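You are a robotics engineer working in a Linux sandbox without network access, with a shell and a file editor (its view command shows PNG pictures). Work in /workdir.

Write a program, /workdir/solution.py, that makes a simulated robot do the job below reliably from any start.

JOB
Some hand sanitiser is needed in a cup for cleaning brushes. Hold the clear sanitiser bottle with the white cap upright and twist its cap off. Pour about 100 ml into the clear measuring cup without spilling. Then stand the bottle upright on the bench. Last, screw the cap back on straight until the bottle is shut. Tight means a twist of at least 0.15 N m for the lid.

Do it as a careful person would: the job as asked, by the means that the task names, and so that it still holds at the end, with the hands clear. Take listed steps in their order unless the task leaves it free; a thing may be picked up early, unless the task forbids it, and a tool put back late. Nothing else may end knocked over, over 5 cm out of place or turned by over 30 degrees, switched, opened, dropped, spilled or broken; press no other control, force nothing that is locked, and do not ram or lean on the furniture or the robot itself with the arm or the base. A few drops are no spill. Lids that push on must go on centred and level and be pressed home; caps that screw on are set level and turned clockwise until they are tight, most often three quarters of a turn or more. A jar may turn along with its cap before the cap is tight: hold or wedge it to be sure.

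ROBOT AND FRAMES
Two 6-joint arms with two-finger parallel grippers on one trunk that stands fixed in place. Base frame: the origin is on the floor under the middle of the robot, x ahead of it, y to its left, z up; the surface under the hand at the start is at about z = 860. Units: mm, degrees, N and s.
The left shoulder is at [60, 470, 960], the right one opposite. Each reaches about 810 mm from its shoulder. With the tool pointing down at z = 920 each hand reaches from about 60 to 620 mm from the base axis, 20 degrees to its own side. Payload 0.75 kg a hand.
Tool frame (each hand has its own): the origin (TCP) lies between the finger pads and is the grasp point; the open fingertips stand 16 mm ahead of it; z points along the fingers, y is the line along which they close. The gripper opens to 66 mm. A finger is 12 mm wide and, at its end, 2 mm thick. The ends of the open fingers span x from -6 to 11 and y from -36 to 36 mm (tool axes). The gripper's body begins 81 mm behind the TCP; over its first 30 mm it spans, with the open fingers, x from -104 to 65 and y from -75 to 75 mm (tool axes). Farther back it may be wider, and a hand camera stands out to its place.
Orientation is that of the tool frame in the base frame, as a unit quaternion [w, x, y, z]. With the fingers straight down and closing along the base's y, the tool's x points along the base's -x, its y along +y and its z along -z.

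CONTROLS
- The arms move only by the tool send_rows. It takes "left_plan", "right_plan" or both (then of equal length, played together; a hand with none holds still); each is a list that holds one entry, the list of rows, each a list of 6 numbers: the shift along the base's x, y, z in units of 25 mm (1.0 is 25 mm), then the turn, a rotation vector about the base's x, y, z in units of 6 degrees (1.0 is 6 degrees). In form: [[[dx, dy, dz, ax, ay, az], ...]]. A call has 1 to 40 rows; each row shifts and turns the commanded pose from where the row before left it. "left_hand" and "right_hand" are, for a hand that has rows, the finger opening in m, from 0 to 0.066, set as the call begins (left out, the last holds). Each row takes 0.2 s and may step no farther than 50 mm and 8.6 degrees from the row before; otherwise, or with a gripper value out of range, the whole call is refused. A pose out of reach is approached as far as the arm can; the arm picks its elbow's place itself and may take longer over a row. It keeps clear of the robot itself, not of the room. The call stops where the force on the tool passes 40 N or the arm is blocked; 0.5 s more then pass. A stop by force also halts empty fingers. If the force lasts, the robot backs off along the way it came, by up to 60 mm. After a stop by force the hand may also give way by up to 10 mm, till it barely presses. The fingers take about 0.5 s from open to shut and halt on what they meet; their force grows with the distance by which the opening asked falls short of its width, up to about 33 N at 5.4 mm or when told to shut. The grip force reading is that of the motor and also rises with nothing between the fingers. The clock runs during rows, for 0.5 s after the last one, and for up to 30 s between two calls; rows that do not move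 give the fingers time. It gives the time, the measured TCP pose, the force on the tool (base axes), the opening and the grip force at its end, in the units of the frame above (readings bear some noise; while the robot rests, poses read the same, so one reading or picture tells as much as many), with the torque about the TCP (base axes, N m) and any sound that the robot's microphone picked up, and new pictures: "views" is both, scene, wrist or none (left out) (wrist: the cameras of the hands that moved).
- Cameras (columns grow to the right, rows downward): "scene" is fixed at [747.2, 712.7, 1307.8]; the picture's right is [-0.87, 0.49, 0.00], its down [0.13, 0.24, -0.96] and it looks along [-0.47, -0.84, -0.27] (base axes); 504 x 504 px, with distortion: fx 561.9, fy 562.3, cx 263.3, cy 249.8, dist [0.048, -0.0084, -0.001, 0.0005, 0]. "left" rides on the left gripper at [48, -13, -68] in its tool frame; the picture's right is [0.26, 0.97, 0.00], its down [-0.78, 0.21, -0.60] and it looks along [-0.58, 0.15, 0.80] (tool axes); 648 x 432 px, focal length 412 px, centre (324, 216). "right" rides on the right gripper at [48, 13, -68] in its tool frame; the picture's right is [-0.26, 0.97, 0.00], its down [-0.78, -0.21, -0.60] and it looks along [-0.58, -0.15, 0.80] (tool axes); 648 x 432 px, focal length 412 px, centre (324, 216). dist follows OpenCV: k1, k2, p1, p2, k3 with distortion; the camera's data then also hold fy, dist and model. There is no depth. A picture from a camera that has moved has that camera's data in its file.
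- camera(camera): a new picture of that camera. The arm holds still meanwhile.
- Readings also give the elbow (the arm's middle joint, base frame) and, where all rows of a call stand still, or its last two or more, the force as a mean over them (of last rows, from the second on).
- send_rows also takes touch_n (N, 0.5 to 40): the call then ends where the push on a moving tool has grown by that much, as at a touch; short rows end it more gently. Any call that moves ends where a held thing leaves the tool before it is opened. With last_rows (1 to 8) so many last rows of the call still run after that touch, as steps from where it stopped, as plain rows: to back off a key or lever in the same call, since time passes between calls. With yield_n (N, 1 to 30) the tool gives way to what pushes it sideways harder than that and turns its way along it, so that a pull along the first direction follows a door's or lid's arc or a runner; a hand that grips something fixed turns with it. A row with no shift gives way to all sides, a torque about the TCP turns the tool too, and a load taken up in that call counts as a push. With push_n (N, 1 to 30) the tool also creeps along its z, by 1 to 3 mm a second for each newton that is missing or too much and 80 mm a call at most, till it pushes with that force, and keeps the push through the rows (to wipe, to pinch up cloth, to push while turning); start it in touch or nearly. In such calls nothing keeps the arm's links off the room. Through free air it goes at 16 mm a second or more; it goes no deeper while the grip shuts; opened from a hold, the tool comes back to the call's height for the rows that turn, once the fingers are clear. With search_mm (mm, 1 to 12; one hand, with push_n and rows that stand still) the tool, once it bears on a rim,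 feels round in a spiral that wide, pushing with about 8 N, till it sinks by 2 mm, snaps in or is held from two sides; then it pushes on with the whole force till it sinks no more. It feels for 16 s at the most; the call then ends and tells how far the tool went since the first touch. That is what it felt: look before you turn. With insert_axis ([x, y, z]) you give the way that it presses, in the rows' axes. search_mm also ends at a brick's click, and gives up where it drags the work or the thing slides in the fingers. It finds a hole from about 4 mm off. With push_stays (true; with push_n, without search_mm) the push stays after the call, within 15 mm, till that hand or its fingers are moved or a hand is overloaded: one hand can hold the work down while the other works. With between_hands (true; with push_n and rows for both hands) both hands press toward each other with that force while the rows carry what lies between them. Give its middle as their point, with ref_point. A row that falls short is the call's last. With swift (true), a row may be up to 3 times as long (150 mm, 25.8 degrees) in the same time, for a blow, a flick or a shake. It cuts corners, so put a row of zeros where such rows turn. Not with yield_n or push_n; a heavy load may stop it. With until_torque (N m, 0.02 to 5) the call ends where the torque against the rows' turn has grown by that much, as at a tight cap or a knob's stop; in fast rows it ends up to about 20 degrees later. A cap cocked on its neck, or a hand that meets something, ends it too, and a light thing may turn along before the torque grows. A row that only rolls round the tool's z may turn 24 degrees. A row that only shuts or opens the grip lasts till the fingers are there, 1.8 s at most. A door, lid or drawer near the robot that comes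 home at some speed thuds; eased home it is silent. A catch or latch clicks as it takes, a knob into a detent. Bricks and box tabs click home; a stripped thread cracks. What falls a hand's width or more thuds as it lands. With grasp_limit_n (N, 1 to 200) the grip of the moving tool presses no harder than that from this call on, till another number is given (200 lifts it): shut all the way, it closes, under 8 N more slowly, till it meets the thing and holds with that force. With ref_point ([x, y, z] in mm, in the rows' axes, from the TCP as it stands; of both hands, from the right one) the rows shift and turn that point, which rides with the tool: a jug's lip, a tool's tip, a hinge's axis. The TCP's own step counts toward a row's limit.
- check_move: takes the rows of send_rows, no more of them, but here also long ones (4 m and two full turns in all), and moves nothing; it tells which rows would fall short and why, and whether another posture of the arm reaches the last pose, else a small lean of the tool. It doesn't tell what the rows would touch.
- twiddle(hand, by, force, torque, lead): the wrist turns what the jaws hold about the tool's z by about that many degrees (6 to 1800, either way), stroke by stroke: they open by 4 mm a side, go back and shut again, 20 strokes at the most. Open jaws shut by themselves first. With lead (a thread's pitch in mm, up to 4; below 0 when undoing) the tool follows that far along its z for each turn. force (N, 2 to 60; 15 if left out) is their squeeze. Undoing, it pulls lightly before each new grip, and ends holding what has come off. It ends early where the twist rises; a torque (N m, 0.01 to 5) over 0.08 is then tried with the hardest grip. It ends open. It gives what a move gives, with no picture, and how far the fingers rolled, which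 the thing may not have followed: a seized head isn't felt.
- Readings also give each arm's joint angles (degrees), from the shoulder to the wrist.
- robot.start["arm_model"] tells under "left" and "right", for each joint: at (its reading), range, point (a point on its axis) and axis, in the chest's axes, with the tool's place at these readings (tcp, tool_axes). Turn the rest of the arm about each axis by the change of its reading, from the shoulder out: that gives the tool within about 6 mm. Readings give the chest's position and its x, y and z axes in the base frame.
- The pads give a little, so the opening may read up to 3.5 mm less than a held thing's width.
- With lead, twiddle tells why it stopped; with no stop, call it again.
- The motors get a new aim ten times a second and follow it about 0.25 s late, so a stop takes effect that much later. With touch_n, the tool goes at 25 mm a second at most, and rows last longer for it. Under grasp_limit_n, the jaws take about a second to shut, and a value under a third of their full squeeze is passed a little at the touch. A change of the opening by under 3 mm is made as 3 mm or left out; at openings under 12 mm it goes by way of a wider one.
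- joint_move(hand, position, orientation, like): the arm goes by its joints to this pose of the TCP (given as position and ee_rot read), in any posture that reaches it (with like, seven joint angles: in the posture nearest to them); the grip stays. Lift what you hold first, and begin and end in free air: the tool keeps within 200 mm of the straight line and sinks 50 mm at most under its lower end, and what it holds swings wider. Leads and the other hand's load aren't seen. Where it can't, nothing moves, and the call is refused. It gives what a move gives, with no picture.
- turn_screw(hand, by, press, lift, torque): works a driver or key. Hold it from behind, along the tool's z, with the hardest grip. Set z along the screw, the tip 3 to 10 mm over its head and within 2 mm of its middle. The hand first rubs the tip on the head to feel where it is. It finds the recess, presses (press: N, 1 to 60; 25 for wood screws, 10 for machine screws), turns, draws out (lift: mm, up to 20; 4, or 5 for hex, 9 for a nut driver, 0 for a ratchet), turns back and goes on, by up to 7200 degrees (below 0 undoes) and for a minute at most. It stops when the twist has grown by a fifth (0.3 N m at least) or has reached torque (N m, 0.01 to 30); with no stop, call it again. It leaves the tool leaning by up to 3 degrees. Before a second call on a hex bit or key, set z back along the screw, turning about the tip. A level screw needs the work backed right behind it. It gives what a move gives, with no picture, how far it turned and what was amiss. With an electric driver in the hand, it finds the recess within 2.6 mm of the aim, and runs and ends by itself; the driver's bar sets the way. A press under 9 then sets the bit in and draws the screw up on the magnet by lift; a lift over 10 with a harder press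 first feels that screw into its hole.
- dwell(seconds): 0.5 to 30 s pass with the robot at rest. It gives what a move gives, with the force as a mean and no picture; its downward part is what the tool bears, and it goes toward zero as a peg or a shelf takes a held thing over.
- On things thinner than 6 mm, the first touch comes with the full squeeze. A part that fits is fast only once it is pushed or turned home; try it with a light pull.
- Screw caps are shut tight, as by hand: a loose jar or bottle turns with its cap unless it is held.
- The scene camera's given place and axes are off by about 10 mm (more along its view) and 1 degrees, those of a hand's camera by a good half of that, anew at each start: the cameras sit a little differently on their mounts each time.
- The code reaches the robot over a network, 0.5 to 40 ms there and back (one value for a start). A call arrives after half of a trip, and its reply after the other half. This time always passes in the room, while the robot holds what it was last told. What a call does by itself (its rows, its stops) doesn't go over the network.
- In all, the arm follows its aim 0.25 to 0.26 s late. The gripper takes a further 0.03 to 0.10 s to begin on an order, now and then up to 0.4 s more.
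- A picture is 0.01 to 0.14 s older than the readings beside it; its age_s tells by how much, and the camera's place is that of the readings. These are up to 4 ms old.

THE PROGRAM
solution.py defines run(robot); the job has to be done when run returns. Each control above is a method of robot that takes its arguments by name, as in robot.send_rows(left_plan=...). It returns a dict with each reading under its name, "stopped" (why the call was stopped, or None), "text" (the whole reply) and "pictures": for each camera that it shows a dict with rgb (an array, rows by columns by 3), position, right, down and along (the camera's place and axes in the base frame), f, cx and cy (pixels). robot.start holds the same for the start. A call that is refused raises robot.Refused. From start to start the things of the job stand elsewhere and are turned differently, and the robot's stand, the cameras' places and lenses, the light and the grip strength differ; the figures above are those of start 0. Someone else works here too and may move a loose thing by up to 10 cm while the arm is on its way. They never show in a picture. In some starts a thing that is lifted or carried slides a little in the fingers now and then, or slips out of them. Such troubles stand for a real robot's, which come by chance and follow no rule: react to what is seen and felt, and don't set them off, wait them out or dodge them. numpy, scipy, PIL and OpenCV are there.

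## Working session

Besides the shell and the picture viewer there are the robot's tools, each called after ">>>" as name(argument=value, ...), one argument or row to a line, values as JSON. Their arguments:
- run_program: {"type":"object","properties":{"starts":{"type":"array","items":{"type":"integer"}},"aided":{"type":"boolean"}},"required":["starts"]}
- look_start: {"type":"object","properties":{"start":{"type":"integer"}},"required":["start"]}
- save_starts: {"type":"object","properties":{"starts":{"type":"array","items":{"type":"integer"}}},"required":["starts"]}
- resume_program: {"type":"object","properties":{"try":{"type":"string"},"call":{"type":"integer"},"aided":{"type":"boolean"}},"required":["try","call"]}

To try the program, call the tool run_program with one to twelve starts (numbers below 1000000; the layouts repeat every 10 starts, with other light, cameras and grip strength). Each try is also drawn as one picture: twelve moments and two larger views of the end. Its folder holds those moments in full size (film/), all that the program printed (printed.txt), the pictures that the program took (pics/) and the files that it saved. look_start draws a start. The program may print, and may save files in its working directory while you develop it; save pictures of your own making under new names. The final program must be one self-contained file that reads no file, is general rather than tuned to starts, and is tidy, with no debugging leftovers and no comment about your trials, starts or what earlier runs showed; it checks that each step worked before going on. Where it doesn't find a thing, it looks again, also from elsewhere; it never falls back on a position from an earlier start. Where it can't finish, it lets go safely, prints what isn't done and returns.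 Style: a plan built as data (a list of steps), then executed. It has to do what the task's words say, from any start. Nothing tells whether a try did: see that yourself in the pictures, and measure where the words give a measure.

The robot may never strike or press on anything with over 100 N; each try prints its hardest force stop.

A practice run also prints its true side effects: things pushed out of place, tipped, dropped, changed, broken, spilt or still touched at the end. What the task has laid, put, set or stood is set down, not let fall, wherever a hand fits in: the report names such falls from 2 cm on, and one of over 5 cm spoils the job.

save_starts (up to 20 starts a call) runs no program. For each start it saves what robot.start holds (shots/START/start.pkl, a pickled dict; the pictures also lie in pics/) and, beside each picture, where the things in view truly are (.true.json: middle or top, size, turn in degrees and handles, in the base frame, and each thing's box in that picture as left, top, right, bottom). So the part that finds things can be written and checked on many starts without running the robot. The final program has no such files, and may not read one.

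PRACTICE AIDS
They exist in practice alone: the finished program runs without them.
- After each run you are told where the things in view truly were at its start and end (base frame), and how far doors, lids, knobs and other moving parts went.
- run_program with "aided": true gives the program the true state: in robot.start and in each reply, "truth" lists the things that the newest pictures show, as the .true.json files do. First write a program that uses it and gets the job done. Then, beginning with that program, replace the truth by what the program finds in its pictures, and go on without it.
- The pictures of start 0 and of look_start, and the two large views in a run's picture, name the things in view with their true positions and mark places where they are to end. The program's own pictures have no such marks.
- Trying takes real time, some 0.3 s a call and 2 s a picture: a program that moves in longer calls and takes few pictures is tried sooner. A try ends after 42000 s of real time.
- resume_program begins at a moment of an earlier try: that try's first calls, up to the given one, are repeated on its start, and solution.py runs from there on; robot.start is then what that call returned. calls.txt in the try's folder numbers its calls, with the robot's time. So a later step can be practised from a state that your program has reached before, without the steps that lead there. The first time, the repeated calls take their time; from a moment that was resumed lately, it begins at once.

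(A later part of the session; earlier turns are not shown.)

```bash
cd /workdir && sed -n 1,520p solution.py
```

```text
"""Uncap a sanitiser bottle, pour 100 ml into the clear measuring cup, stand it down and cap it.

Lengths are in mm and angles in degrees, in the robot's base frame.
"""
import collections
import itertools
import math

import cv2
import numpy as np
from scipy import linalg, ndimage, sparse, spatial
from scipy.spatial.transform import Rotation

BENCH = 860.0
BOTTLE_RADIUS, BOTTLE_HEIGHT, MOUTH_RADIUS = 28.0, 178.0, 12.0
RING_HEIGHT = 160.7  # of the white ring on the bottle's neck
CAP_RADIUS, CAP_HEIGHT, SHUT_HEIGHT = 14.0, 16.0, 181.0
THREAD_PITCH = 6.0
SEATED = 4.5  # how much higher than shut the cap sits before its thread takes
CUP_RADIUS, CUP_HEIGHT = 40.0, 95.0
CUP_BORE, CUP_FLARE, CUP_FLOOR = 31.0, 0.075, 2.0  # inner radius at the foot, its growth with height, floor
DOSE, LEEWAY = 100.0, 15.0  # ml


# ---------------------------------------------------------------- geometry

UP = np.array([0.0, 0.0, 1.0])


def turn(vector):
    """Rotation matrix of a rotation vector given in degrees."""
    return cv2.Rodrigues(np.radians(np.asarray(vector, float)))[0]


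def turn_of(matrix):
    """Rotation vector, in degrees, of a rotation matrix."""
    return np.degrees(Rotation.from_matrix(matrix).as_rotvec())


def about_y(angle):
    c, s = math.cos(math.radians(angle)), math.sin(math.radians(angle))
    return np.array([[c, 0, s], [0, 1, 0], [-s, 0, c]])


def about_z(angle):
    c, s = math.cos(math.radians(angle)), math.sin(math.radians(angle))
    return np.array([[c, -s, 0], [s, c, 0], [0, 0, 1]])


def unit(v):
    return v / (np.linalg.norm(v, axis=-1, keepdims=True) + 1e-12)


def heading_of(v):
    return math.degrees(math.atan2(v[1], v[0]))


def toward(heading):
    return about_z(heading)[:, 0]


def angle_between(a, b):
    return math.degrees(math.acos(np.clip(unit(a) @ unit(b), -1, 1)))


def align(a, b):
    """The least rotation that takes direction a to direction b."""
    axis = np.cross(a, b)
    return turn(axis / (np.linalg.norm(axis) + 1e-12) * angle_between(a, b))


def cross_matrices(v):
    m = np.zeros(v.shape[:-1] + (3, 3))
    m[..., 0, 1], m[..., 0, 2], m[..., 1, 2] = -v[..., 2], v[..., 1], -v[..., 0]
    return m - np.swapaxes(m, -1, -2)


class Pose:
    """A place p and axes R."""

    def __init__(self, p, R=None):
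        self.p = np.array(p, float)
        self.R = np.eye(3) if R is None else R

    def __mul__(self, other):
        return Pose(self.p + self.R @ other.p, self.R @ other.R)

    def inverse(self):
        return Pose(-self.R.T @ self.p, self.R.T)

    def to_world(self, points):
        return np.asarray(points) @ self.R.T + self.p

    def to_local(self, points):
        return (np.asarray(points) - self.p) @ self.R

    def shifted(self, by):
        return Pose(self.p + by, self.R)

    def turned(self, rotation, about):
        return Pose(about + rotation @ (self.p - about), rotation @ self.R)

    def step_to(self, other):
        """Shift (mm) and turn (degrees) that lead to the other pose."""
        return np.r_[other.p - self.p, turn_of(other.R @ self.R.T)]

    def stepped(self, step):
        return Pose(self.p + step[:3], turn(step[3:]) @ self.R)


def tool_axes(heading, pitch, roll=0.0):
    """Axes of a tool that points along a heading, pitched down from level and rolled."""
    return about_z(heading) @ about_y(90 + pitch) @ about_z(roll)


# ---------------------------------------------------------------- kinematics

SIDE = {"left": -1, "right": 1}
OTHER = {"left": "right", "right": "left"}
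SHOULDER = {"left": np.array([60.0, 470.0, 960.0]), "right": np.array([60.0, -470.0, 960.0])}
UPPER_ARM = np.array([59.55, 0.0, 300.0])
FOREARM = 300.0
WRIST_TO_TCP = 200.0
JOINT_LOW = np.array([-175, -104, 2, -175, -105, -175])
JOINT_HIGH = np.array([175, 70, 178, 175, 126, 175])


def chain(hand, q):
    """A point on each joint's axis, the axes, and the tool's pose at joint angles q."""
    shoulder = SHOULDER[hand]
    upper = about_z(q[0]) @ about_y(q[1])
    elbow = shoulder + upper @ UPPER_ARM
    fore = upper @ about_y(q[2]) @ about_z(q[3])
    wrist = elbow + fore[:, 2] * FOREARM
    R = fore @ about_y(q[4]) @ about_z(q[5])
    points = np.array([shoulder, shoulder, elbow, wrist, wrist, wrist])
    axes = np.array([UP, upper[:, 1], upper[:, 1], fore[:, 2], fore[:, 1], R[:, 2]])
    return points, axes, Pose(wrist + R[:, 2] * WRIST_TO_TCP, R)


def forward(hand, q):
    return chain(hand, q)[2]


def joints_for(hand, pose, near=None):
    """Elbow-up joint angles for a tool pose, or None where it is out of reach."""
    d = pose.p - pose.R[:, 2] * WRIST_TO_TCP - SHOULDER[hand]
    upper = np.linalg.norm(UPPER_ARM)
    crook = math.degrees(math.atan2(UPPER_ARM[0], UPPER_ARM[2]))
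    cosine = (d @ d - upper ** 2 - FOREARM ** 2) / (2 * upper * FOREARM)
    if abs(cosine) > 1:
        return None
    bend = math.acos(cosine)
    lean = math.atan2(math.hypot(d[0], d[1]), d[2])
    lean -= math.atan2(FOREARM * math.sin(bend), upper + FOREARM * cosine)
    arm = [heading_of(d), math.degrees(lean) - crook, math.degrees(bend) + crook]
    M = (about_z(arm[0]) @ about_y(arm[1] + arm[2])).T @ pose.R
    wrist = np.degrees([math.atan2(M[1, 2], M[0, 2]), math.acos(np.clip(M[2, 2], -1, 1)),
                        math.atan2(M[2, 1], -M[2, 0])])
    flipped = (wrist * [1, -1, 1] + [360, 180, 360]) % 360 - 180
    forearm_roll = 0.0 if near is None else near[3]
    return np.r_[arm, min((wrist, flipped), key=lambda w: abs(w[0] - forearm_roll))]


def joint_room(q):
    """Degrees left to the nearest joint limit."""
    return -np.inf if q is None else min((q - JOINT_LOW).min(), (JOINT_HIGH - q).min())


# ---------------------------------------------------------------- pictures and self-calibration

# The two corners of each open fingertip in the right tool's frame; the left hand is its mirror image.
TIP_CORNERS = np.array([[7.1, -33.1, 17.4], [-3.0, -32.8, 16.8], [7.1, 33.2, 17.6], [-2.7, 32.7, 16.7]])


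class View:
    """One picture of a hand's camera. read is the camera's pose as reported, pose the calibrated one."""

    def __init__(self, hand, picture, joints):
        self.hand, self.joints = hand, joints
        self.rgb = np.ascontiguousarray(picture["rgb"])
        self.f = picture["f"]
        self.centre = np.array([picture["cx"], picture["cy"]], float) - 0.5
        if picture.get("dist") is not None:
            K = np.array([[self.f, 0, self.centre[0]], [0, picture.get("fy", self.f), self.centre[1]], [0, 0, 1]])
            square = K.copy()
            square[1, 1] = self.f
            self.rgb = cv2.undistort(self.rgb, K, np.asarray(picture["dist"], float), None, square)
        u, _, vt = np.linalg.svd(np.c_[picture["right"], picture["down"], picture["along"]])
        self.read = self.pose = Pose(picture["position"], u @ vt)
        self.stray = np.zeros(6)
        self.free = np.ones(self.rgb.shape[:2], np.uint8)

    def find_features(self):
        grey = (0.6 * self.rgb.min(2) + 0.4 * self.rgb.mean(2)).astype(np.uint8)
        sift = cv2.SIFT_create(nfeatures=1000, contrastThreshold=0.015, enable_precise_upscale=True)
        keys, looks = sift.detectAndCompute(grey, cv2.erode(self.free, np.ones((9, 9))))
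        looks = np.zeros((0, 128), np.float32) if looks is None else looks
        self.looks = np.sqrt(looks / (looks.sum(1, keepdims=True) + 1e-6))
        self.spots = (np.array([k.pt for k in keys]).reshape(-1, 2) - self.centre) / self.f

    def project(self, points):
        c = self.pose.to_local(points)
        return c[..., :2] / np.maximum(c[..., 2:], 1e-3) * self.f + self.centre

    def rays(self, pixels):
        x = (np.asarray(pixels, float) - self.centre) / self.f
        return unit(np.concatenate([x, np.ones(x.shape[:-1] + (1,))], -1) @ self.pose.R.T)

    def shades(self, blur, colour):
        """The blurred picture in one mix of colours, about 1 on the bench and NaN where a finger is in the way."""
        shades = cv2.GaussianBlur(self.rgb @ np.float32(colour), (0, 0), blur)
        shades /= np.percentile(self.rgb[::4, ::4, 1], 80) + 1
        shades[self.free == 0] = np.nan
        return shades

    def sample(self, image, points):
        """An image's values where the points fall in this view, NaN outside it."""
        pixels = self.project(points).astype(np.float32)
        flat = pixels.reshape(-1, 2)
        padded = np.resize(flat, (len(flat) // 1024 + 1, 1024, 2))
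        values = cv2.remap(image, padded, None, cv2.INTER_LINEAR, borderValue=(np.nan,) * 4)
        return values.reshape((-1,) + image.shape[2:])[:len(flat)].reshape(pixels.shape[:-1] + image.shape[2:])


def find_fingers(views):
    """What stays dark in all views of one hand: the pixels free of it, and the fingertips' corners."""
    mirror = SIDE[views[0].hand]
    grey = np.max([v.rgb.min(2) for v in views], 0)[:, ::mirror]
    dark = (grey < np.percentile(grey, [8, 65]).mean()).astype(np.uint8)
    outlines = sorted(cv2.findContours(dark, cv2.RETR_EXTERNAL, cv2.CHAIN_APPROX_NONE)[0], key=cv2.contourArea)[-2:]
    free = cv2.erode(cv2.drawContours(np.ones_like(dark), outlines, -1, 0, -1), np.ones((9, 9)))
    outlines.sort(key=lambda outline: outline[:, 0, 0].mean())
    corners = []
    for outline, ahead, way in zip(outlines, ((0.3, -1), (-0.85, -0.5)), (-1, 1)):
        outline = outline[:, 0].astype(np.float32)
        outline = np.roll(outline, -np.argmax(outline @ ahead), 0)[::way]
        edges = []
        for a, b in ((-80, -12), (6, 26), (50, 120)):
            dx, dy, x, y = cv2.fitLine(outline[a:b], cv2.DIST_HUBER, 0, 0.01, 0.01).ravel()
            outward = np.array([-dy, dx]) * np.sign((outline[b] - outline[a]) @ (dx, dy)) * way
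            edges.append([*outward, -outward @ (x, y) - 0.45])
        corners += [np.cross(a, b) for a, b in zip(edges, edges[1:])]
    corners = np.array(corners)[:, :2] / np.array(corners)[:, 2:]
    if mirror < 0:
        corners[:, 0] = grey.shape[1] - 1 - corners[:, 0]
    return np.ascontiguousarray(free[:, ::mirror]), corners


def matches(a, b):
    """Index pairs of the features that two views share."""
    if a.pose.R[:, 2] @ b.pose.R[:, 2] < 0.45 or min(len(a.spots), len(b.spots)) < 10:
        return []
    alike = a.looks @ b.looks.T
    i, j = np.arange(len(alike)), alike.argmax(1)
    best, mutual = alike[i, j], alike.argmax(0)[j] == i
    alike[i, j] = -1
    keep = mutual & (1 - best < 0.64 * (1 - alike.max(1)))
    i, j = i[keep], j[keep]
    rays_a, rays_b = a.rays(a.spots[i] * a.f + a.centre), b.rays(b.spots[j] * b.f + b.centre)
    keep = np.abs(np.cross(rays_a, rays_b) @ unit(b.pose.p - a.pose.p + 1e-6)) < 0.15
    i, j = i[keep], j[keep]
    if len(i) < 10:
        return []
    _, inliers = cv2.findEssentialMat(a.spots[i], b.spots[j], np.eye(3), cv2.RANSAC, 0.999, 1.2 / a.f)
    if inliers is None or inliers.sum() < 9 or inliers.mean() < 0.5:
        return []
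    keep = inliers.ravel() > 0
    return list(zip(i[keep], j[keep]))


def lens_slope(c):
    """Derivative of the picture's coordinates (as tangents) by points c in the camera's frame."""
    slope = np.zeros((len(c), 2, 3))
    slope[:, 0, 0] = slope[:, 1, 1] = 1
    slope[:, :, 2] = -c[:, :2] / c[:, 2:]
    return slope / c[:, 2, None, None]


class Calibration:
    """Finds, by bundle adjustment, each joint's zero error and how each camera really sits."""

    SLOTS = {"left": slice(0, 12), "right": slice(12, 24)}
    SPREAD = np.array(2 * [0.7, 0.7, 1, 2, 2, 2, 4, 4, 7, 0.35, 0.35, 0.35])
    STRAY_SPREAD = np.array([0.5, 0.5, 0.5, 0.08, 0.08, 0.08])

    def __init__(self, mounts):
        self.mounts = mounts
        self.errors = np.zeros(24)
        self.lift = np.zeros(3)  # brings the bench, as it is seen, to its height
        self.views, self.links = [], []
        self.free, self.tips = {}, {}

    def joint_errors(self, hand):
        return self.errors[self.SLOTS[hand]][:6]

    def _mount_error(self, hand):
        error = self.errors[self.SLOTS[hand]][6:]
        return Pose(error[:3], turn(error[3:]))

    def camera(self, hand):
        """The camera's pose in its tool's frame."""
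        return self.mounts[hand] * self._mount_error(hand)

    def true_pose(self, hand, joints, read):
        """Where something that rides on the hand is, given where it is read to be."""
        tool = forward(hand, joints + self.joint_errors(hand)).shifted(self.lift)
        return tool * forward(hand, joints).inverse() * read

    def place(self, view):
        """Set the view's pose from the errors; return its derivative by them (mm and radians)."""
        pose = self.true_pose(view.hand, view.joints, view.read)
        view.pose = (pose * self._mount_error(view.hand)).stepped(view.stray)
        points, axes, _ = chain(view.hand, view.joints + self.joint_errors(view.hand))
        by_joints = np.radians(np.c_[np.cross(axes, pose.p - points), axes].T)
        return np.c_[by_joints, linalg.block_diag(pose.R, np.radians(pose.R))]

    def add(self, views):
        """Take in views of both hands with open fingers."""
        for hand in SIDE:
            own = [v for v in self.views + views if v.hand == hand]
            self.free[hand], corners = find_fingers(own)
            self.tips[hand] = (corners - own[0].centre) / own[0].f
        for view in views:
            view.free = self.free[view.hand]
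            view.find_features()
            self.place(view)
            n = len(self.views)
            for k, other in enumerate(self.views):
                self.links += [((n, i), (k, j)) for i, j in matches(view, other)]
            self.views.append(view)

    def _tracks(self):
        root = {}

        def find(x):
            while root.setdefault(x, x) != x:
                root[x] = x = root[root[x]]
            return x

        for a, b in self.links:
            root[find(a)] = find(b)
        groups = {}
        for x in list(root):
            groups.setdefault(find(x), []).append(x)
        return [g for g in groups.values() if len({k for k, _ in g}) == len(g)]

    def _fingertip_terms(self, size, scale):
        """Weighted misses of the fingertips' corners, and their derivative by the errors."""
        misses, slopes = [], []
        for hand, seen in self.tips.items():
            c = self.camera(hand).to_local(TIP_CORNERS * [1, SIDE[hand], 1])
            miss = c[:, :2] / c[:, 2:] - seen
            weight = ((2 * scale / 400) ** 2 + (miss ** 2).sum(1, keepdims=True)) ** -0.5
            by_mount = np.concatenate([-lens_slope(c), lens_slope(c) @ np.radians(cross_matrices(c))], 2)
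            slope = np.zeros((8, size))
            slope[:, self.SLOTS[hand]][:, 6:] = (by_mount * weight[:, None]).reshape(8, 6)
            misses.append((miss * weight).ravel())
            slopes.append(slope)
        return np.concatenate(misses), np.concatenate(slopes)

    def solve(self, rounds=18):
        """Robust Gauss-Newton on the errors, a small stray pose per view, and the points.

        Returns how many sightings of the points fit.
        """
        views, tracks = self.views, self._tracks()
        if len(tracks) < 20:
            return 0
        seen_in = np.array([k for track in tracks for k, _ in track])
        which = np.repeat(np.arange(len(tracks)), [len(track) for track in tracks])
        spots = np.array([views[k].spots[i] for track in tracks for k, i in track])
        focal = np.array([v.f for v in views])[seen_in, None]
        first = np.flatnonzero(np.r_[True, np.diff(which) > 0])
        home_p = np.array([v.pose.p for v in views])[seen_in[first]]
        home_R = np.array([v.pose.R for v in views])[seen_in[first]]
        X = np.c_[spots[first], np.full(len(tracks), 1 / 800)]  # direction and inverse depth from home
        n, size = len(views), 24 + 6 * len(views)
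        prior = np.r_[self.SPREAD, np.tile(self.STRAY_SPREAD, n)] ** -2.0
        rows = np.arange(2 * len(spots)).reshape(-1, 2, 1)

        def spread_out(blocks, index, count):
            width = blocks.shape[2]
            r, c = np.broadcast_arrays(rows, index[:, None, None] * width + np.arange(width))
            return sparse.csr_matrix((blocks.ravel(), (r.ravel(), c.ravel())), (rows.size, count * width))

        for k in range(rounds):
            slopes = np.zeros((6 * n, size))
            for i, v in enumerate(views):
                slopes[6 * i:6 * i + 6, self.SLOTS[v.hand]] = self.place(v)
            slopes[:, 24:] = np.diag(np.tile([1, 1, 1] + 3 * [math.radians(1)], n))
            P = np.array([v.pose.p for v in views])[seen_in]
            R = np.array([v.pose.R for v in views])[seen_in]
            basis = np.concatenate([home_R[which][:, :, :2], (home_p[which] - P)[:, :, None]], 2)
            d = np.einsum("nij,nj->ni", basis, X[which]) + home_R[which][:, :, 2]
            c = np.einsum("nji,nj->ni", R, d)
            c[:, 2] = np.maximum(c[:, 2], 0.02)
            miss = (c[:, :2] / c[:, 2:] - spots) * focal
            distance = np.linalg.norm(miss, axis=1)
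            scale = max(0.5, 40 * 0.65 ** k)
            weight = (scale ** 2 + distance ** 2) ** -0.5
            by_d = lens_slope(c) * (focal[:, 0] * weight)[:, None, None] @ R.transpose(0, 2, 1)
            by_point = by_d @ basis
            by_view = np.concatenate([-by_d * X[which, 2, None, None], by_d @ cross_matrices(d)], 2)
            A, B = spread_out(by_view, seen_in, n), spread_out(by_point, which, len(X))
            residual = (miss * weight[:, None]).ravel()
            own = np.add.reduceat(by_point.transpose(0, 2, 1) @ by_point, first) + np.diag([1e-2, 1e-2, 1e4])
            own = np.linalg.inv(own)
            own_inverse = sparse.bsr_matrix((own, np.arange(len(X)), np.arange(len(X) + 1)))
            shared = A.T @ B
            tip_miss, tip_slope = self._fingertip_terms(size, scale)
            H = slopes.T @ (A.T @ A - shared @ own_inverse @ shared.T).toarray() @ slopes
            H += np.diag(prior) + tip_slope.T @ tip_slope
            g = slopes.T @ (A.T @ residual - shared @ (own_inverse @ (B.T @ residual)))
            g += prior * np.r_[self.errors, np.ravel([v.stray for v in views])] + tip_slope.T @ tip_miss
            step = -np.linalg.solve(H, g) * (k >= 2)
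            X -= (own_inverse @ (B.T @ residual + shared.T @ (slopes @ step))).reshape(-1, 3)
            X[:, 2] = np.clip(X[:, 2], 1e-5, 1 / 60)
            self.errors += step[:24]
            for v, change in zip(views, step[24:].reshape(-1, 6)):
                v.stray = v.stray + change
        good = distance < 1.2
        sure = (np.bincount(which, good) >= 3) & (np.sqrt(own[:, 2, 2]) / X[:, 2] ** 2 < 6)
        points = home_p + np.einsum("nij,nj->ni", home_R, np.c_[X[:, :2], np.ones(len(X))]) / X[:, 2:]
        on_bench = sure & (np.abs(points - [480, 0, BENCH]) < [270, 400, 15]).all(1)
        if on_bench.sum() > 10:
            self.lift[2] += BENCH - np.median(points[on_bench, 2])
        for v in views:
            self.place(v)
        return int(good.sum())


# ---------------------------------------------------------------- outlines of round things

# An outline is a list of points on a thing's circles or sides, a row each: radius, height,
# azimuth from the camera's side, 1 for a side, and the expected contrast
# (1: brighter inside, -1: darker inside, 0: either).
GREY, WHITENESS, REDNESS = (0.33, 0.34, 0.33), (0.0, 0.2, 0.8), (1.0, 0.3, -0.3)


def arc(radius, height, contrast, first=-180, last=180, count=24):
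    azimuths = first + (np.arange(count) + 0.5) * (last - first) / count
    return np.array([[radius, height, a, 0, contrast] for a in azimuths], float)


def sides(low, high, contrast, count=6):
    """Both sides of a cone between two (radius, height) pairs."""
    return np.array([[r, z, a, 1, contrast] for r, z in np.linspace(low, high, count) for a in (-90, 90)], float)


def trace(view, outline, centres, axis=UP):
    """The outline's points for each centre, and outward steps of one pixel across it."""
    radius, height, azimuth, is_side = outline.T[:4]
    centres, axis = np.reshape(centres, (-1, 1, 3)), np.reshape(axis, (-1, 1, 3))
    eye = view.pose.p - centres
    rise = (eye * axis).sum(2)
    flat = eye - rise[..., None] * axis
    distance = np.linalg.norm(flat, axis=-1) + 1e-6
    near = flat / distance[..., None]
    across = np.cross(axis, near)
    azimuth = np.radians(azimuth) + 0 * distance
    if is_side.any():
        flare = np.polyfit(height[is_side > 0], radius[is_side > 0], 1)
        grazing = np.arccos(np.clip(np.polyval(flare, rise) / distance, -1, 1))
        azimuth = np.where(is_side, np.sign(azimuth) * grazing, azimuth)
    cos, sin = np.cos(azimuth)[..., None], np.sin(azimuth)[..., None]
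    outward = cos * near + sin * across
    points = centres + radius[:, None] * outward + height[:, None] * axis
    rays = points - view.pose.p
    normals = unit(np.cross(np.where(is_side[:, None], axis, cos * across - sin * near), rays))
    normals *= np.sign((normals * outward).sum(-1, keepdims=True))
    return points, normals * (rays @ view.pose.R[:, 2:]) / view.f


def signed(contrast, expected):
    return np.where(expected == 0, np.abs(contrast), contrast * expected)


def evidence(views, look, centres, reach, axis=UP):
    """For each centre, how well (up to 1) the outline lies on edges within reach mm, over the views."""
    outline, axis = look.outline, np.broadcast_to(axis, centres.shape)
    total, count = np.zeros(len(centres)), np.zeros(len(centres))
    for view in views:
        middle = view.project(centres + axis * outline[:, 1].mean())
        inside = np.flatnonzero((np.abs(middle - view.centre) < view.centre + 20).all(1))
        if len(inside):
            distance = np.median(np.linalg.norm(centres[inside] - view.pose.p, axis=1))
            shades = view.shades(max(0.8, 0.6 * reach * view.f / distance), look.colour)
            points, normals = trace(view, outline, centres[inside], axis[inside])
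            normals = unit(normals) * reach
            contrast = view.sample(shades, points - normals) - view.sample(shades, points + normals)
            total[inside] += np.nansum(np.tanh(signed(contrast, outline[:, 4]) / look.faint), 1) / len(outline)
            count[inside] += np.isfinite(contrast).mean(1)
    return total / (count + 0.15 * len(views))


def grid(centre, half, step):
    """Points round a centre, so far to either side along each axis."""
    axes = [np.arange(-(h // step), h // step + 1) * step for h in half]
    return np.stack(np.meshgrid(*axes, indexing="ij"), -1).reshape(-1, 3) + centre


def peaks(centres, scores, apart, count):
    """The best centres with their scores, none within so many mm of a better one."""
    found, scores = [], scores.copy()
    while len(found) < count and np.isfinite(scores).any():
        k = np.argmax(scores)
        found.append((scores[k], centres[k]))
        scores[np.linalg.norm(centres - centres[k], axis=1) < apart] = -np.inf
    return found


def fit(views, look, model, start, spread, usual):
    """Numbers near start, and about spread from usual, for which model(numbers) = (centre, axis) suits the edges."""
    x, spread, outline = np.array(start, float), np.array(spread, float), look.outline
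    images = [view.shades(0.9, look.colour) for view in views]
    for pixels in (4, 3, 2, 2):
        steps = np.arange(-pixels - 1.5, pixels + 1.6, 0.5)
        slopes, misses, weights = [], [], []
        for view, image in zip(views, images):
```

```bash
cd /workdir && sed -n 520,1130p solution.py
```

```text
        for view, image in zip(views, images):
            (points,), (normals,) = trace(view, outline, *model(x))
            profile = view.sample(image, points[:, None] + steps[:, None] * normals[:, None])
            seen = np.isfinite(profile).all(1)
            edge = signed(profile[seen, :-4] - profile[seen, 4:], outline[seen, 4:])
            k = np.argmax(edge[:, 1:-1] * np.exp(-0.5 * (steps[3:-3] / pixels) ** 2), 1) + 1
            before, peak, after = (edge[np.arange(len(k)), k + i] for i in (-1, 0, 1))
            nudge = np.clip((after - before) / (2 * np.maximum(2 * peak - before - after, 1e-6)), -1, 1)
            moved = np.array([trace(view, outline, *model(x + 0.1 * e))[0][0] - points for e in np.eye(len(x))]) / 0.1
            slopes.append(((moved * normals).sum(2) / ((normals ** 2).sum(1) + 1e-9)).T[seen])
            misses.append(steps[k + 2] + 0.5 * nudge)
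            weights.append(np.clip(3 * peak / look.faint - 0.5, 0, 1))
        slopes, misses, weights = (np.concatenate(a) for a in (slopes, misses, weights))
        step = np.zeros(len(x))
        for scale in (pixels, 1.5, 0.7, 0.7):
            weighted = slopes.T * weights / (scale ** 2 + (misses - slopes @ step) ** 2) / 4
            step = np.linalg.solve(weighted @ slopes + np.diag(spread ** -2.0),
                                   weighted @ misses + (usual - x) / spread ** 2)
        x += step
    return x


# ---------------------------------------------------------------- finding the things

# How a thing looks: its outline, the colours and contrast that show it, the step to search in,
# and the least evidence that counts as having found it.
Look = collections.namedtuple("Look", "outline colour faint step enough")


def ring(height, facing):
    """The white neck ring, seen from above (facing 1) or from below (-1)."""
    return np.r_[arc(13.7, height - facing, 1, -80, 80, 10), arc(13.7, height + facing, 1, 100, 260, 10),
                 arc(10.7, height + facing, -1, count=16)]


BOTTLE_FOOT = arc(27, 0, -1, -70, 70, 8)
SHUT_BOTTLE = Look(np.r_[arc(13.5, SHUT_HEIGHT, 1, count=16), BOTTLE_FOOT], WHITENESS, 0.08, 6, 0.48)
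OPEN_BOTTLE = Look(np.r_[ring(RING_HEIGHT, 1)[::2], BOTTLE_FOOT], WHITENESS, 0.08, 3, 0.4)
RING_FROM_ABOVE = Look(ring(RING_HEIGHT, 1), WHITENESS, 0.08, 2, 0.5)
RING_FROM_BELOW = Look(ring(RING_HEIGHT, -1), GREY, 0.05, 2, 0.35)
CAP_FROM_BELOW = Look(np.r_[ring(RING_HEIGHT, -1)[10:], arc(13.7, SHUT_HEIGHT, 1, -70, 70, 10),
                            sides((CAP_RADIUS, 167), (CAP_RADIUS, 179), 1, 5)], GREY, 0.08, 2.5, 0.57)
CAP_TOP = Look(arc(13.5, 0, 1), WHITENESS, 0.06, 2.5, 0.74)
HELD_CAP = Look(np.r_[arc(13.4, -0.5, 0, 80, 280, 20), arc(12.5, 0, -1, -55, 55, 8), arc(13.6, -1, 1, -55, 55, 8),
                      arc(CAP_RADIUS, -15, 0, -65, 65, 14)], REDNESS, 0.04, 1, 0.55)
CUP = Look(np.r_[sides((33, 15), (39, 85), -1, 7), arc(39.5, CUP_HEIGHT, -1, 110, 250, 6),
                 arc(39.5, CUP_HEIGHT, 1, -70, 70, 8), arc(32, 0, -1, -60, 60, 6)], GREY, 0.05, 5, 0.38)


def candidates(views, look, near, half, rise=3.0):
    """The likeliest places, as (evidence, centre), within half mm of a point and about its height."""
    centres = grid(near, [*np.broadcast_to(half, 2), 0], look.step)
    scores, found = evidence(views, look, centres, 0.6 * look.step), []
    nearby = np.linalg.norm(centres - near, axis=1) < 12
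    for _, centre in peaks(centres, scores, 25, 4) + peaks(centres[nearby], scores[nearby], 25, 1):
        fine = grid(centre, [look.step, look.step, rise], look.step / 3)
        centre = fine[np.argmax(evidence(views, look, fine, 0.4 * look.step))]
        centre = fit(views, look, lambda x: (x, UP), centre, [3, 3, rise], np.r_[centre[:2], near[2]])
        found.append((evidence(views, look, centre[None], 0.4 * look.step)[0], centre))
    return sorted(found, key=lambda candidate: -candidate[0])


def locate(views, look, near, half, rise=3.0):
    """Where a thing is, or None. The clear cup is told from opaque ones by casting no shadow."""
    for score, centre in candidates(views, look, near, half, rise):
        if score > look.enough and not (look is CUP and shadow(views, centre) > 0.16):
            return centre
    return None


def shadow(views, foot):
    """By what share the bench is darker just before a cup's foot than farther from it."""
    shares = []
    for view in views:
        light = view.shades(1.5, GREY)
        close, far = (view.sample(light, trace(view, arc(r, 0, 0, -50, 50, 9), foot)[0][0]) for r in (39, 75))
        shares += [1 - a / b for a, b in zip(close, far) if np.isfinite(a + b) and b > 0.5]
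    return np.median(shares) if shares else 0.0


def find_held(view, look, tool, model, usual, trials, spread, before=None):
    """The pose in the tool's frame, model(numbers), of a thing that the hand holds; None if it is not seen.

    It takes more evidence to find it far from the pose that it had before.
    """
    def placed(numbers):
        pose = tool * model(numbers)
        return pose.p, pose.R[:, 2]

    def score(several, reach):
        centres, axes = np.array([placed(numbers) for numbers in several]).swapaxes(0, 1)
        height = look.outline[:, 1].mean()
        jump = np.linalg.norm(centres + axes * height - (tool * before).to_world(UP * height), axis=1) if before else 0
        return evidence([view], look, centres, reach * look.step, axes) - 0.25 * np.minimum(jump / 9, 1) ** 2

    fits = [fit([view], look, placed, numbers, spread, usual) for _, numbers in peaks(trials, score(trials, 0.6), 3, 4)]
    scores = score(fits, 0.4)
    return model(fits[np.argmax(scores)]) if scores.max() > look.enough else None


def bottle_in_hand(view, tool, before):
    """The bottle's foot in the tool that holds it; it may have slid and swivelled between the pads."""
    def model(numbers):
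        height, swivel, sideways, ahead = numbers
        return Pose([0, sideways, ahead], about_y(swivel - 90)) * Pose(-UP * height)

    trials = np.insert(grid([118, 0, 0], [27, 24, 3], 1.5), 3, 0, 1)
    return find_held(view, RING_FROM_BELOW, tool, model, [GRIP_HEIGHT, 0, 0, 0], trials, [15, 6, 3, 3], before)


def cap_in_hand(view, tool):
    """The top of the cap in the tool that holds it from above."""
    def model(numbers):
        return Pose(numbers[:3], about_y(180 + numbers[3]))

    trials = np.concatenate([np.insert(grid([1, 0, 4], [9, 1, 8], 1), 3, tilt, 1) for tilt in range(-20, 21, 10)])
    return find_held(view, HELD_CAP, tool, model, [1, 0, CAP_GRIP, 0], trials, [5, 2, 5, 10])


def volume_in_cup(level):
    """The ml under a level so high over the bench."""
    low, high = CUP_BORE + CUP_FLARE * CUP_FLOOR, CUP_BORE + CUP_FLARE * level
    return math.pi * max(0.0, level - CUP_FLOOR) * (low ** 2 + low * high + high ** 2) / 3000


def read_cup(view, empty, cup, least):
    """The ml in the cup, known to be least or more, or None: its surface has turned the picture blue-grey."""
    levels = [level for level in np.arange(1.0, 70, 0.25) if volume_in_cup(level) >= least]
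    change = view.shades(0.8, REDNESS) / (empty.shades(0.8, REDNESS) + 0.05 if empty else 1)
    scores = []
    for level in levels:
        points, normals = trace(view, arc(CUP_BORE + CUP_FLARE * level, level, -1, count=48), cup)
        step = 1.3 * unit(normals[0])
        edge = np.tanh((view.sample(change, points[0] + step) - view.sample(change, points[0] - step)) / 0.06)
        scores.append(np.nan_to_num(edge).mean())
    k = np.argmax(scores)
    return volume_in_cup(levels[k]) if scores[k] > 0.4 else None


def map_bench(views, known):
    """Clear spots on the bench, and cylinders (x, y, radius, top) round all that stands there but the known."""
    cells = grid([480, 0, BENCH], [330, 620, 0], 10)
    light = []
    for view in views:
        seen = view.sample(np.where(view.free, cv2.GaussianBlur(np.float32(view.rgb.max(2)), (0, 0), 2), np.nan), cells)
        light.append(seen / np.nanpercentile(seen, 65))
    cells = cells.reshape(len(np.unique(cells[:, 0])), -1, 3)
    light = np.ma.median(np.ma.masked_invalid(light), 0).filled(np.nan).reshape(cells.shape[:2])
    light /= ndimage.percentile_filter(np.nan_to_num(light, nan=0.9), 75, 19)
    dark = ndimage.binary_opening(light < 0.9, np.ones((3, 3)))
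    for foot in known:
        dark &= np.linalg.norm(cells - foot, axis=2) > 70
    bare = ndimage.binary_opening(np.isfinite(light) & ~dark, np.ones((5, 5)))
    spots = cells[::3, ::3][ndimage.distance_transform_edt(np.pad(bare, 1))[1:-1:3, 1:-1:3] > 4.5]
    left, others = dark & (np.cumsum(bare, 0) > 3), []
    depth = 10 * ndimage.distance_transform_edt(left)
    while left.any():
        k = np.unravel_index(np.argmax(depth * left), left.shape)
        others.append([*cells[k][:2], depth[k] + 12, BENCH + 140])
        left &= np.linalg.norm(cells - cells[k], axis=2) > depth[k] + 22
    return list(spots), others


# ---------------------------------------------------------------- moving the arms

DEAD_BAND = np.array([0.3, 1.7, 0.9, 0.1, 0.3, 0.1])  # command that a joint's friction swallows on reversing
SAG = np.array([0.0, -1.0, -0.5, 0.0, 0.0, 0.0])  # how far the command leads a joint, friction aside
STILL = [0.0] * 6
BORNE = 17.0  # N; the joints' friction alone reads less than this


class Trouble(Exception):
    """A step did not work out."""


class NoWay(Trouble):
    """A step cannot work out unless the work is shared and placed anew."""


def between(a, b, shift=25.0, rotation=5.0):
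    """Poses on the straight way from a to b, at most so far apart; a itself is left out."""
    step = a.step_to(b)
    n = math.ceil(max(np.linalg.norm(step[:3]) / shift, np.linalg.norm(step[3:]) / rotation, 1e-6))
    return [a.stepped(step * k / n) for k in range(1, n + 1)]


def densify(poses, shift=25.0, rotation=5.0):
    return [p for a, b in zip(poses, poses[1:]) for p in between(a, b, shift, rotation)]


class Rig:
    """The robot, spoken to in true (calibrated) poses."""

    def __init__(self, robot):
        self.robot, self.now = robot, robot.start
        self.calibration = Calibration({hand: self.read_pose(hand).inverse() * self.view_of(hand, self.now).read
                                        for hand in SIDE})
        self.slack = {hand: np.zeros(6) for hand in SIDE}
        self.aim = {hand: self.read_pose(hand) for hand in SIDE}

    def call(self, control, **arguments):
        try:
            reply = getattr(self.robot, control)(**arguments)
        except self.robot.Refused as refusal:
            raise Trouble("the robot refused: %s" % refusal) from refusal
        if "left_position" in reply:
            self.now = reply
        return reply

    # readings

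    def joints(self, hand):
        q, s = self.now[hand + "_joint angles"], SIDE[hand]
        return np.array([s * q[0], q[1], q[3], s * q[4], q[5], s * q[6]], float)

    def read_pose(self, hand):
        w, x, y, z = self.now[hand + "_ee_rot"]
        return Pose(self.now[hand + "_position"], Rotation.from_quat([x, y, z, w]).as_matrix())

    def pose(self, hand):
        return self.calibration.true_pose(hand, self.joints(hand), self.read_pose(hand))

    def gap(self, hand):
        return self.now[hand + "_finger_gap"]

    def view_of(self, hand, reply):
        return View(hand, reply["pictures"][hand], self.joints(hand))

    def look(self, hand):
        """A new calibrated picture from a hand's camera."""
        view = self.view_of(hand, self.call("camera", camera=hand))
        view.free = self.calibration.free.get(hand, view.free)
        self.calibration.place(view)
        return view

    # moves

    def _motor_angles(self, hand, pose, near):
        q = joints_for(hand, pose.shifted(-self.calibration.lift), near)
        if joint_room(q) < -5:
            raise Trouble("the %s hand cannot reach where it has to go" % hand)
        return q - self.calibration.joint_errors(hand)

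    def _rows(self, hand, poses):
        """Rows along the poses, with the dead band added wherever a joint reverses."""
        q = turned_at = joints_for(hand, self.read_pose(hand), self.joints(hand))
        commanded = joints_for(hand, self.aim[hand], q)
        lead, rows = commanded - q - self.slack[hand], []
        for pose in poses:
            q = self._motor_angles(hand, pose, q)
            moves = np.abs(q - turned_at) > 0.08
            self.slack[hand] = np.where(moves, np.sign(q - turned_at) * DEAD_BAND / 2, self.slack[hand])
            turned_at = np.where(moves, q, turned_at)
            for target in between(self.aim[hand], forward(hand, q + lead + self.slack[hand]), 48, 8.4):
                rows.append((self.aim[hand].step_to(target) / [25, 25, 25, 6, 6, 6]).tolist())
                self.aim[hand] = target
        return rows

    def _forget_aim(self, hand):
        """After a move that did not run to its end, the command lies where the arm is."""
        self.aim[hand], self.slack[hand] = self.read_pose(hand), -SAG

    def follow(self, paths, shift=25.0, rotation=5.0, rest=0, **options):
        """Take hands straight through lists of poses, then rest for so many rows."""
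        plans = {hand: self._rows(hand, densify([self.pose(hand)] + list(poses), shift, rotation))
                 for hand, poses in paths.items()}
        n = max(len(rows) for rows in plans.values()) + rest
        for k in range(0, n, 40):
            chunk = {hand + "_plan": [(rows + [STILL] * (n - len(rows)))[k:k + 40]] for hand, rows in plans.items()}
            reply = self.call("send_rows", **chunk, **options)
            if reply["stopped"] or "short by" in reply["text"]:
                for hand in plans:
                    self._forget_aim(hand)
                break
        return reply

    def go(self, hand, *poses, **options):
        """A move through free air."""
        reply = self.follow({hand: poses}, **options)
        if reply["stopped"]:
            raise Trouble("the %s hand was stopped: %s" % (hand, reply["stopped"]))

    def settle(self, hand, pose, beside=1.0, height=2.0, tilt=0.7, tries=6):
        """Creep onto a pose in free air, as near as so many tries get."""
        for _ in range(tries):
            miss = self.pose(hand).step_to(pose)
            level = abs(miss[2]) < height
            if level and math.hypot(*miss[:2]) < beside and np.linalg.norm(miss[3:]) < tilt:
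                return
            self.go(hand, pose.shifted(-UP * miss[2] * level), shift=10, rest=1)

    def swing(self, hand, pose):
        """Go to a pose joint by joint, which may pass a straight wrist."""
        q, s = self._motor_angles(hand, pose, None), SIDE[hand]
        slack = np.sign(q - self.joints(hand)) * DEAD_BAND / 2
        aim = forward(hand, q)
        x, y, z, w = Rotation.from_matrix(aim.R).as_quat().tolist()
        like = np.array([s * q[0], q[1], 0, q[2], s * q[3], q[4], s * q[5]]).tolist()
        reply = self.call("joint_move", hand=hand, position=aim.p.tolist(), orientation=[w, x, y, z], like=like)
        self.aim[hand], self.slack[hand] = aim, slack
        if reply["stopped"]:
            self._forget_aim(hand)
            raise Trouble("the %s arm was stopped: %s" % (hand, reply["stopped"]))

    def lower(self, hand, floor, keep=0.0):
        """Sink till something, expected at about that height, bears the tool. Returns how far above it that was.

        The command is left keep mm deeper, so that the soft arm goes on pressing lightly.
        """
        height, lag = self.pose(hand).p[2] - floor, 0.0
        while lag < 10 and height > -12:
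            step = min(max(height, 0) + 3.5, 26)
            stopped = self.follow({hand: [self.pose(hand).shifted(-UP * step)]}, shift=5, rest=1)["stopped"]
            sunk = height + floor - self.pose(hand).p[2]
            height, lag = height - sunk, step - sunk + lag * (sunk < 1.2)
            if stopped:
                return height
            if height < 3 and (sunk < 1.2 or lag > 1.5 and self.now[hand + "_wrist_force"][2] > BORNE):
                break
        self.aim[hand] = self.aim[hand].shifted(UP * (lag - keep))
        self.call("send_rows", **{hand + "_plan": [[[0.0, 0.0, float(lag - keep) / 25, 0.0, 0.0, 0.0]]]})
        return height

    def screw(self, hand, to, pace, **options):
        """Roll the last joint to an angle, by pace degrees a row, rising or sinking with the cap's thread."""
        start, by = self.pose(hand), to - self.joints(hand)[5]
        angles = np.linspace(0, by, math.ceil(abs(by) / pace + 1e-6) + 1)[1:]
        poses = [Pose(start.p - UP * THREAD_PITCH * a / 360, start.R @ about_z(a)) for a in angles]
        return self.follow({hand: poses}, rotation=pace + 1, **options)

    def fingers(self, hand, opening):
        self.call("send_rows", **{hand + "_plan": [[STILL] * 3], hand + "_hand": opening / 1000})
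        return self.gap(hand)


# ---------------------------------------------------------------- choosing hands, headings and places

GRIP_HEIGHT = 103.0  # of the holding hand's TCP over the bottle's foot
CAP_GRIP = 3.0  # of the other hand's TCP over the cap's top
STAND_OFF = 90.0
LOW_CARRY, HIGH_CARRY = 25.0, 135.0  # of the bottle's foot over the bench
CAP_LIFT = 58.0  # from the shut cap to where the neck's ring shows beyond it
WOUND_UP = 160.0  # roll of the tool at either end of a stroke on the cap
RELAY = 400.0  # cost of passing the bottle to a hand that cannot take it where it stands
PARKED = (280, -330, 1190, 35, 90, 0)  # x, y, z, heading, pitch and roll of the right hand; the left mirrors it

# Pitch of the tool and distance of its camera, the best first.
WATCHING = ((68, 270), (60, 300), (68, 340), (56, 380), (50, 450), (54, 540))
SEEKING = ((78, 340), (68, 400), (58, 480))

# Tilt of the bottle, and how far its lip then is before the cup's middle and over the cup's rim.
POUR_PATH = np.array([[0, 85, 108], [30, 35, 97], [50, 15, 68], [70, 12, 44], [85, 12, 32], [105, 10, 27]], float)

# Balls (x, y, z, radius in the tool's frame) that cover a hand, and the bottle in it.
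HAND_BALLS = np.array(
    [[0, s * y, z, r] for s in (-1, 1) for y, z, r in ((35, 8, 9), (40, -18, 14), (50, -48, 20), (53, -78, 22))]
    + [[46, 0, -78, 30]]
    + [[x, y, z, 33] for x in (-72, -20, 33) for y in (-45, 0, 45) for z in (-112, -155)], float)
BOTTLE_BALLS = np.array([[x, 0, 0, BOTTLE_RADIUS] for x in (80, 45, 10, -25)], float)


def arm_balls(hand, q, laden=False):
    points, _, tool = chain(hand, q)
    local = np.r_[HAND_BALLS, BOTTLE_BALLS] if laden else HAND_BALLS
    links = np.r_[np.linspace(points[1], points[2], 4), np.linspace(points[2], points[3], 5)[1:]]
    return np.r_[np.c_[tool.to_world(local[:, :3]), local[:, 3]], np.c_[links, np.full(len(links), 48.0)]]


def way_of(hand, poses):
    """Joint angles along a way of tool poses, or None where the arm cannot follow it smoothly."""
    way = []
    for pose in poses:
        q = joints_for(hand, pose, way[-1] if way else None)
        if joint_room(q) < 6 or q[2] < 28 or abs(q[4]) < 14 or way and np.abs(q - way[-1]).max() > 50:
            return None
        way.append(q)
    return way


def balls_along(hand, poses, laden=False):
    way = way_of(hand, poses)
    return None if way is None else np.concatenate([arm_balls(hand, q, laden) for q in way])


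def room_to_things(balls, things):
    """Least distance from balls to upright cylinders (x, y, radius, top) and to the bench."""
    if balls is None:
        return -np.inf
    things = np.reshape(things, (-1, 4))
    beside = np.linalg.norm(balls[:, None, :2] - things[:, :2], axis=2) - things[:, 2]
    above = balls[:, None, 2] - things[:, 3]
    distance = np.hypot(np.maximum(beside, 0), np.maximum(above, 0)) - balls[:, 3:]
    return distance.min(initial=1e3)


def room_between(a, b):
    if a is None or b is None:
        return -np.inf
    return (spatial.distance.cdist(a[:, :3], b[:, :3]) - a[:, 3:] - b[:, 3]).min()


def cramped(room, enough=40.0):
    """Cost of having only so much room."""
    return np.inf if room < 6 else max(0.0, enough - room) ** 2 / 20


def best(options, count=1):
    """The cheapest of (cost, ...) tuples, those that cannot be done left out."""
    return sorted((option for option in options if np.isfinite(option[0])), key=lambda option: option[0])[:count]


def least(options):
    return min((option[0] for option in options), default=np.inf)


def choose(options, complaint):
    """The cheapest option, without its cost."""
    for option in best(options):
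        return option[1:]
    raise NoWay(complaint)


def bottle_at(foot):
    return [foot[0], foot[1], BOTTLE_RADIUS, BENCH + SHUT_HEIGHT]


def cup_at(foot):
    return [foot[0], foot[1], CUP_RADIUS, BENCH + CUP_HEIGHT]


def cap_at(top):
    return [top[0], top[1], CAP_RADIUS, top[2]]


def mirrored(hand, stop):
    x, y, z, heading, pitch, roll = stop
    return Pose([x, y * SIDE[hand], z], tool_axes(heading * SIDE[hand], pitch, roll * SIDE[hand]))


def radial(hand, point):
    return heading_of(point - SHOULDER[hand])


def holding(foot, heading):
    """The level tool round a standing bottle."""
    return Pose(foot + UP * GRIP_HEIGHT, tool_axes(heading, 0))


def over_cap(hand, top, roll=0.0):
    """The tool straight down on a cap whose top is there."""
    return Pose(top, tool_axes(radial(hand, top), 90, roll)) * Pose([-1, 0, -CAP_GRIP])


def raised(pose, z):
    return pose.shifted(UP * max(0, z - pose.p[2]))


def approach(grip):
    """From above and behind to a standing bottle."""
    behind = grip.shifted(-grip.R[:, 2] * STAND_OFF)
    return [behind.shifted(UP * 160), behind, grip]


def carry(hand, start, end, things):
    """The cheaper of the low and the high way between two poses with the bottle, and its cost."""
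    options = []
    for height, extra in ((LOW_CARRY, 0), (HIGH_CARRY, 60)):
        way = [start] + [raised(pose, BENCH + GRIP_HEIGHT + height) for pose in (start, end)] + [end]
        balls = balls_along(hand, [start] + densify(way, 40, 12), laden=True)
        options.append((cramped(room_to_things(balls, things)) + extra + np.linalg.norm(end.p - start.p) / 40, way[1:]))
    return min(options, key=lambda option: option[0])


def choose_rest(hand, foot, heading, things):
    """The nearest place with room to put the held bottle down."""
    options = ((cramped(room_to_things(balls_along(hand, [holding(spot, heading)], laden=True), things), 20)
                + np.linalg.norm(spot - foot) / 5, spot) for spot in grid(foot, [80, 80, 0], 20))
    return choose(options, "there is no room to put the bottle down")[0]


def pouring(cup, heading, side, tilt, in_hand=None):
    """The tool's pose that tips the bottle to one side of its heading, with the lip over the cup."""
    in_hand = in_hand or holding(np.zeros(3), 0).inverse()
    forwards = toward(heading + 90 * side)
    before, over = (np.interp(tilt, POUR_PATH[:, 0], POUR_PATH[:, k]) for k in (1, 2))
    tipped = turn(np.cross(UP, forwards) * tilt)
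    level = tool_axes(heading, 0)
    R = tipped @ align(level @ in_hand.R[:, 2], UP) @ level
    mouth = cup - forwards * before + UP * (CUP_HEIGHT + over) - tipped @ forwards * MOUTH_RADIUS
    return Pose(mouth - R @ in_hand.to_world(UP * BOTTLE_HEIGHT), R)


def pour_way(cup, heading, side):
    return [pouring(cup, heading, side, tilt) for tilt in range(0, 106, 15)]


def strain(hand, pose):
    """Cost of a stretched arm or an awkward wrist."""
    q = joints_for(hand, pose)
    return 0.002 * q[3] ** 2 + 0.02 * max(0, 55 - q[2]) ** 2 + 0.05 * max(0, 30 - abs(q[4])) ** 2


def grip_options(hand, foot, things):
    for heading in radial(hand, foot) + np.arange(-48, 49, 8):
        way = approach(holding(foot, heading))
        cost = cramped(room_to_things(balls_along(hand, way[:1] + densify(way, 45)), things))
        if np.isfinite(cost):
            yield cost + strain(hand, way[-1]), heading


def pour_options(hand, cup, things):
    for heading in radial(hand, cup) + np.arange(-48, 49, 8):
        for side in (-1, 1):
            way = pour_way(cup, heading, side)
            cost = cramped(room_to_things(balls_along(hand, way, laden=True), things))
            if np.isfinite(cost):
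                yield cost + strain(hand, way[0]) + strain(hand, way[-2]), heading, side


def spot_options(hand, things, spots):
    """Places where this hand can hold the bottle while the other one reaches the cap from above."""
    for spot in spots:
        top = over_cap(OTHER[hand], spot + UP * SHUT_HEIGHT)
        above = balls_along(OTHER[hand], [top.shifted(UP * (CAP_LIFT + 25)), top])
        cost = cramped(room_to_things(above, things)) + cramped(room_to_things(np.array([[*spot, 40]]), things))
        if np.isfinite(cost):
            for own, heading in best(grip_options(hand, spot, things)):
                yield cost + own + strain(OTHER[hand], top), spot, heading


def line_of_sight(eye, target):
    return np.c_[np.linspace(eye, target - UP * 20, 10), np.full(10, 20.0)]


def lookouts(hand, camera, target, ranges, things, busy, hiding):
    """Poses clear of the busy balls from which a camera sees the target past the hiding ones."""
    for heading in radial(hand, target) + np.arange(-60, 61, 10):
        for rank, (pitch, distance) in enumerate(ranges):
            R = tool_axes(heading, pitch)
            pose = Pose(target - R @ camera.to_world(UP * distance), R)
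            sight = line_of_sight(pose.to_world(camera.p), target)
            cost = cramped(room_between(sight, hiding), 30) + cramped(room_to_things(sight[:6], things), 20)
            balls = balls_along(hand, [pose.shifted(UP * 50), pose]) if np.isfinite(cost) else None
            cost += cramped(room_to_things(balls, things)) + cramped(room_between(balls, busy) - 20)
            if np.isfinite(cost):
                yield cost + strain(hand, pose) + 8 * rank, pose


def pour_plans(hand, camera, start, cup, others):
    """Headings and sides to pour from, each with a pose from which the other hand, with that camera, watches."""
    things = [cup_at(cup), *others]
    for cost, heading, side in best(pour_options(hand, cup, others), 12):
        carry_cost, way = carry(hand, start, pouring(cup, heading, side, 0), things)
        if np.isfinite(carry_cost):
            poses = [start] + densify([start, *way], 60, 20) + pour_way(cup, heading, side)[2:]
            balls = [balls_along(hand, [pose], laden=True) for pose in poses]
            busy, tipped = np.concatenate(balls), np.concatenate(balls[-4:])
            for own, watch in best(lookouts(OTHER[hand], camera, cup + UP * 45, WATCHING, things, busy, tipped)):
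                yield cost + carry_cost + own, heading, side, watch


def cap_ways(hand, top, things, busy):
    """Poses on a cap on the bench whose top is there, with the hand rolled this way or that."""
    things = [thing for thing in things if thing != cap_at(top)]
    for roll in np.linspace(-WOUND_UP, WOUND_UP, 9):
        pose = over_cap(hand, top, roll)
        balls = balls_along(hand, [pose.shifted(UP * z) for z in (230, 150, 100, 50, 0)])
        cost = cramped(room_to_things(balls, things)) + cramped(room_between(balls, busy), 60)
        if np.isfinite(cost):
            yield cost + strain(hand, pose) + (roll + WOUND_UP) / 20, pose


def choose_hands(calibration, bottle, cup, cap, others, spots):
    """Which hand takes the bottle, where and along what heading it stands it, and whether the other takes over.

    From there it has to get to the cup or, if a cap's top is given, to leave the other hand a way to that.
    """
    things, plans = [cup_at(cup), *others], []
    for hand, other in OTHER.items():
        grips = best(grip_options(hand, bottle, things), 5)
        for cost, spot, heading in best(spot_options(hand, things, [bottle, *spots]), 8 if cap is None else 40):
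            held = holding(spot, heading)
            cost += least((own + carry(hand, holding(bottle, h), held, things)[0],) for own, h in grips)
            if cap is None:
                errands = pour_plans(hand, calibration.camera(other), held, cup, others)
            else:
                errands = cap_ways(other, cap, [bottle_at(spot), *things], balls_along(hand, [held], laden=True))
            plans.append((cost + least(errands), hand, spot, heading, False))
            if least(grip_options(other, bottle, things)) > RELAY:
                plans.append((cost + RELAY + least(grip_options(other, spot, things)), hand, spot, heading, True))
    return choose(plans, "neither hand has a clear way with the bottle")


def choose_cap_place(hand, bottle, cup, spots, things, busy):
    """The pose in which to lay the cap down: near the bottle, and out of its way to the cup."""
    track, options = np.linspace(bottle, cup, 12), []
    for spot in sorted(spots, key=lambda spot: np.linalg.norm(spot - bottle) + np.linalg.norm(spot - SHOULDER[hand])):
        cost = cramped(np.linalg.norm(track - spot, axis=1).min() - 80, 100) + np.linalg.norm(spot - bottle) / 10
        if np.isfinite(cost) and len(options) < 30:
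            options += [(cost + own, pose) for own, pose in best(cap_ways(hand, spot + UP * CAP_HEIGHT, things, busy))]
    return choose(options, "there is no room to lay the cap down")[0]


def by_joints(hand, start, end, step):
    """Joint angles on the way, at most step apart, as a swing goes; None if it is out of reach."""
    a, b = joints_for(hand, start), joints_for(hand, end)
    if a is None or joint_room(b) < 3:
        return None
    return np.linspace(a, b, math.ceil(np.abs(b - a).max() / step + 1e-6) + 1)
```

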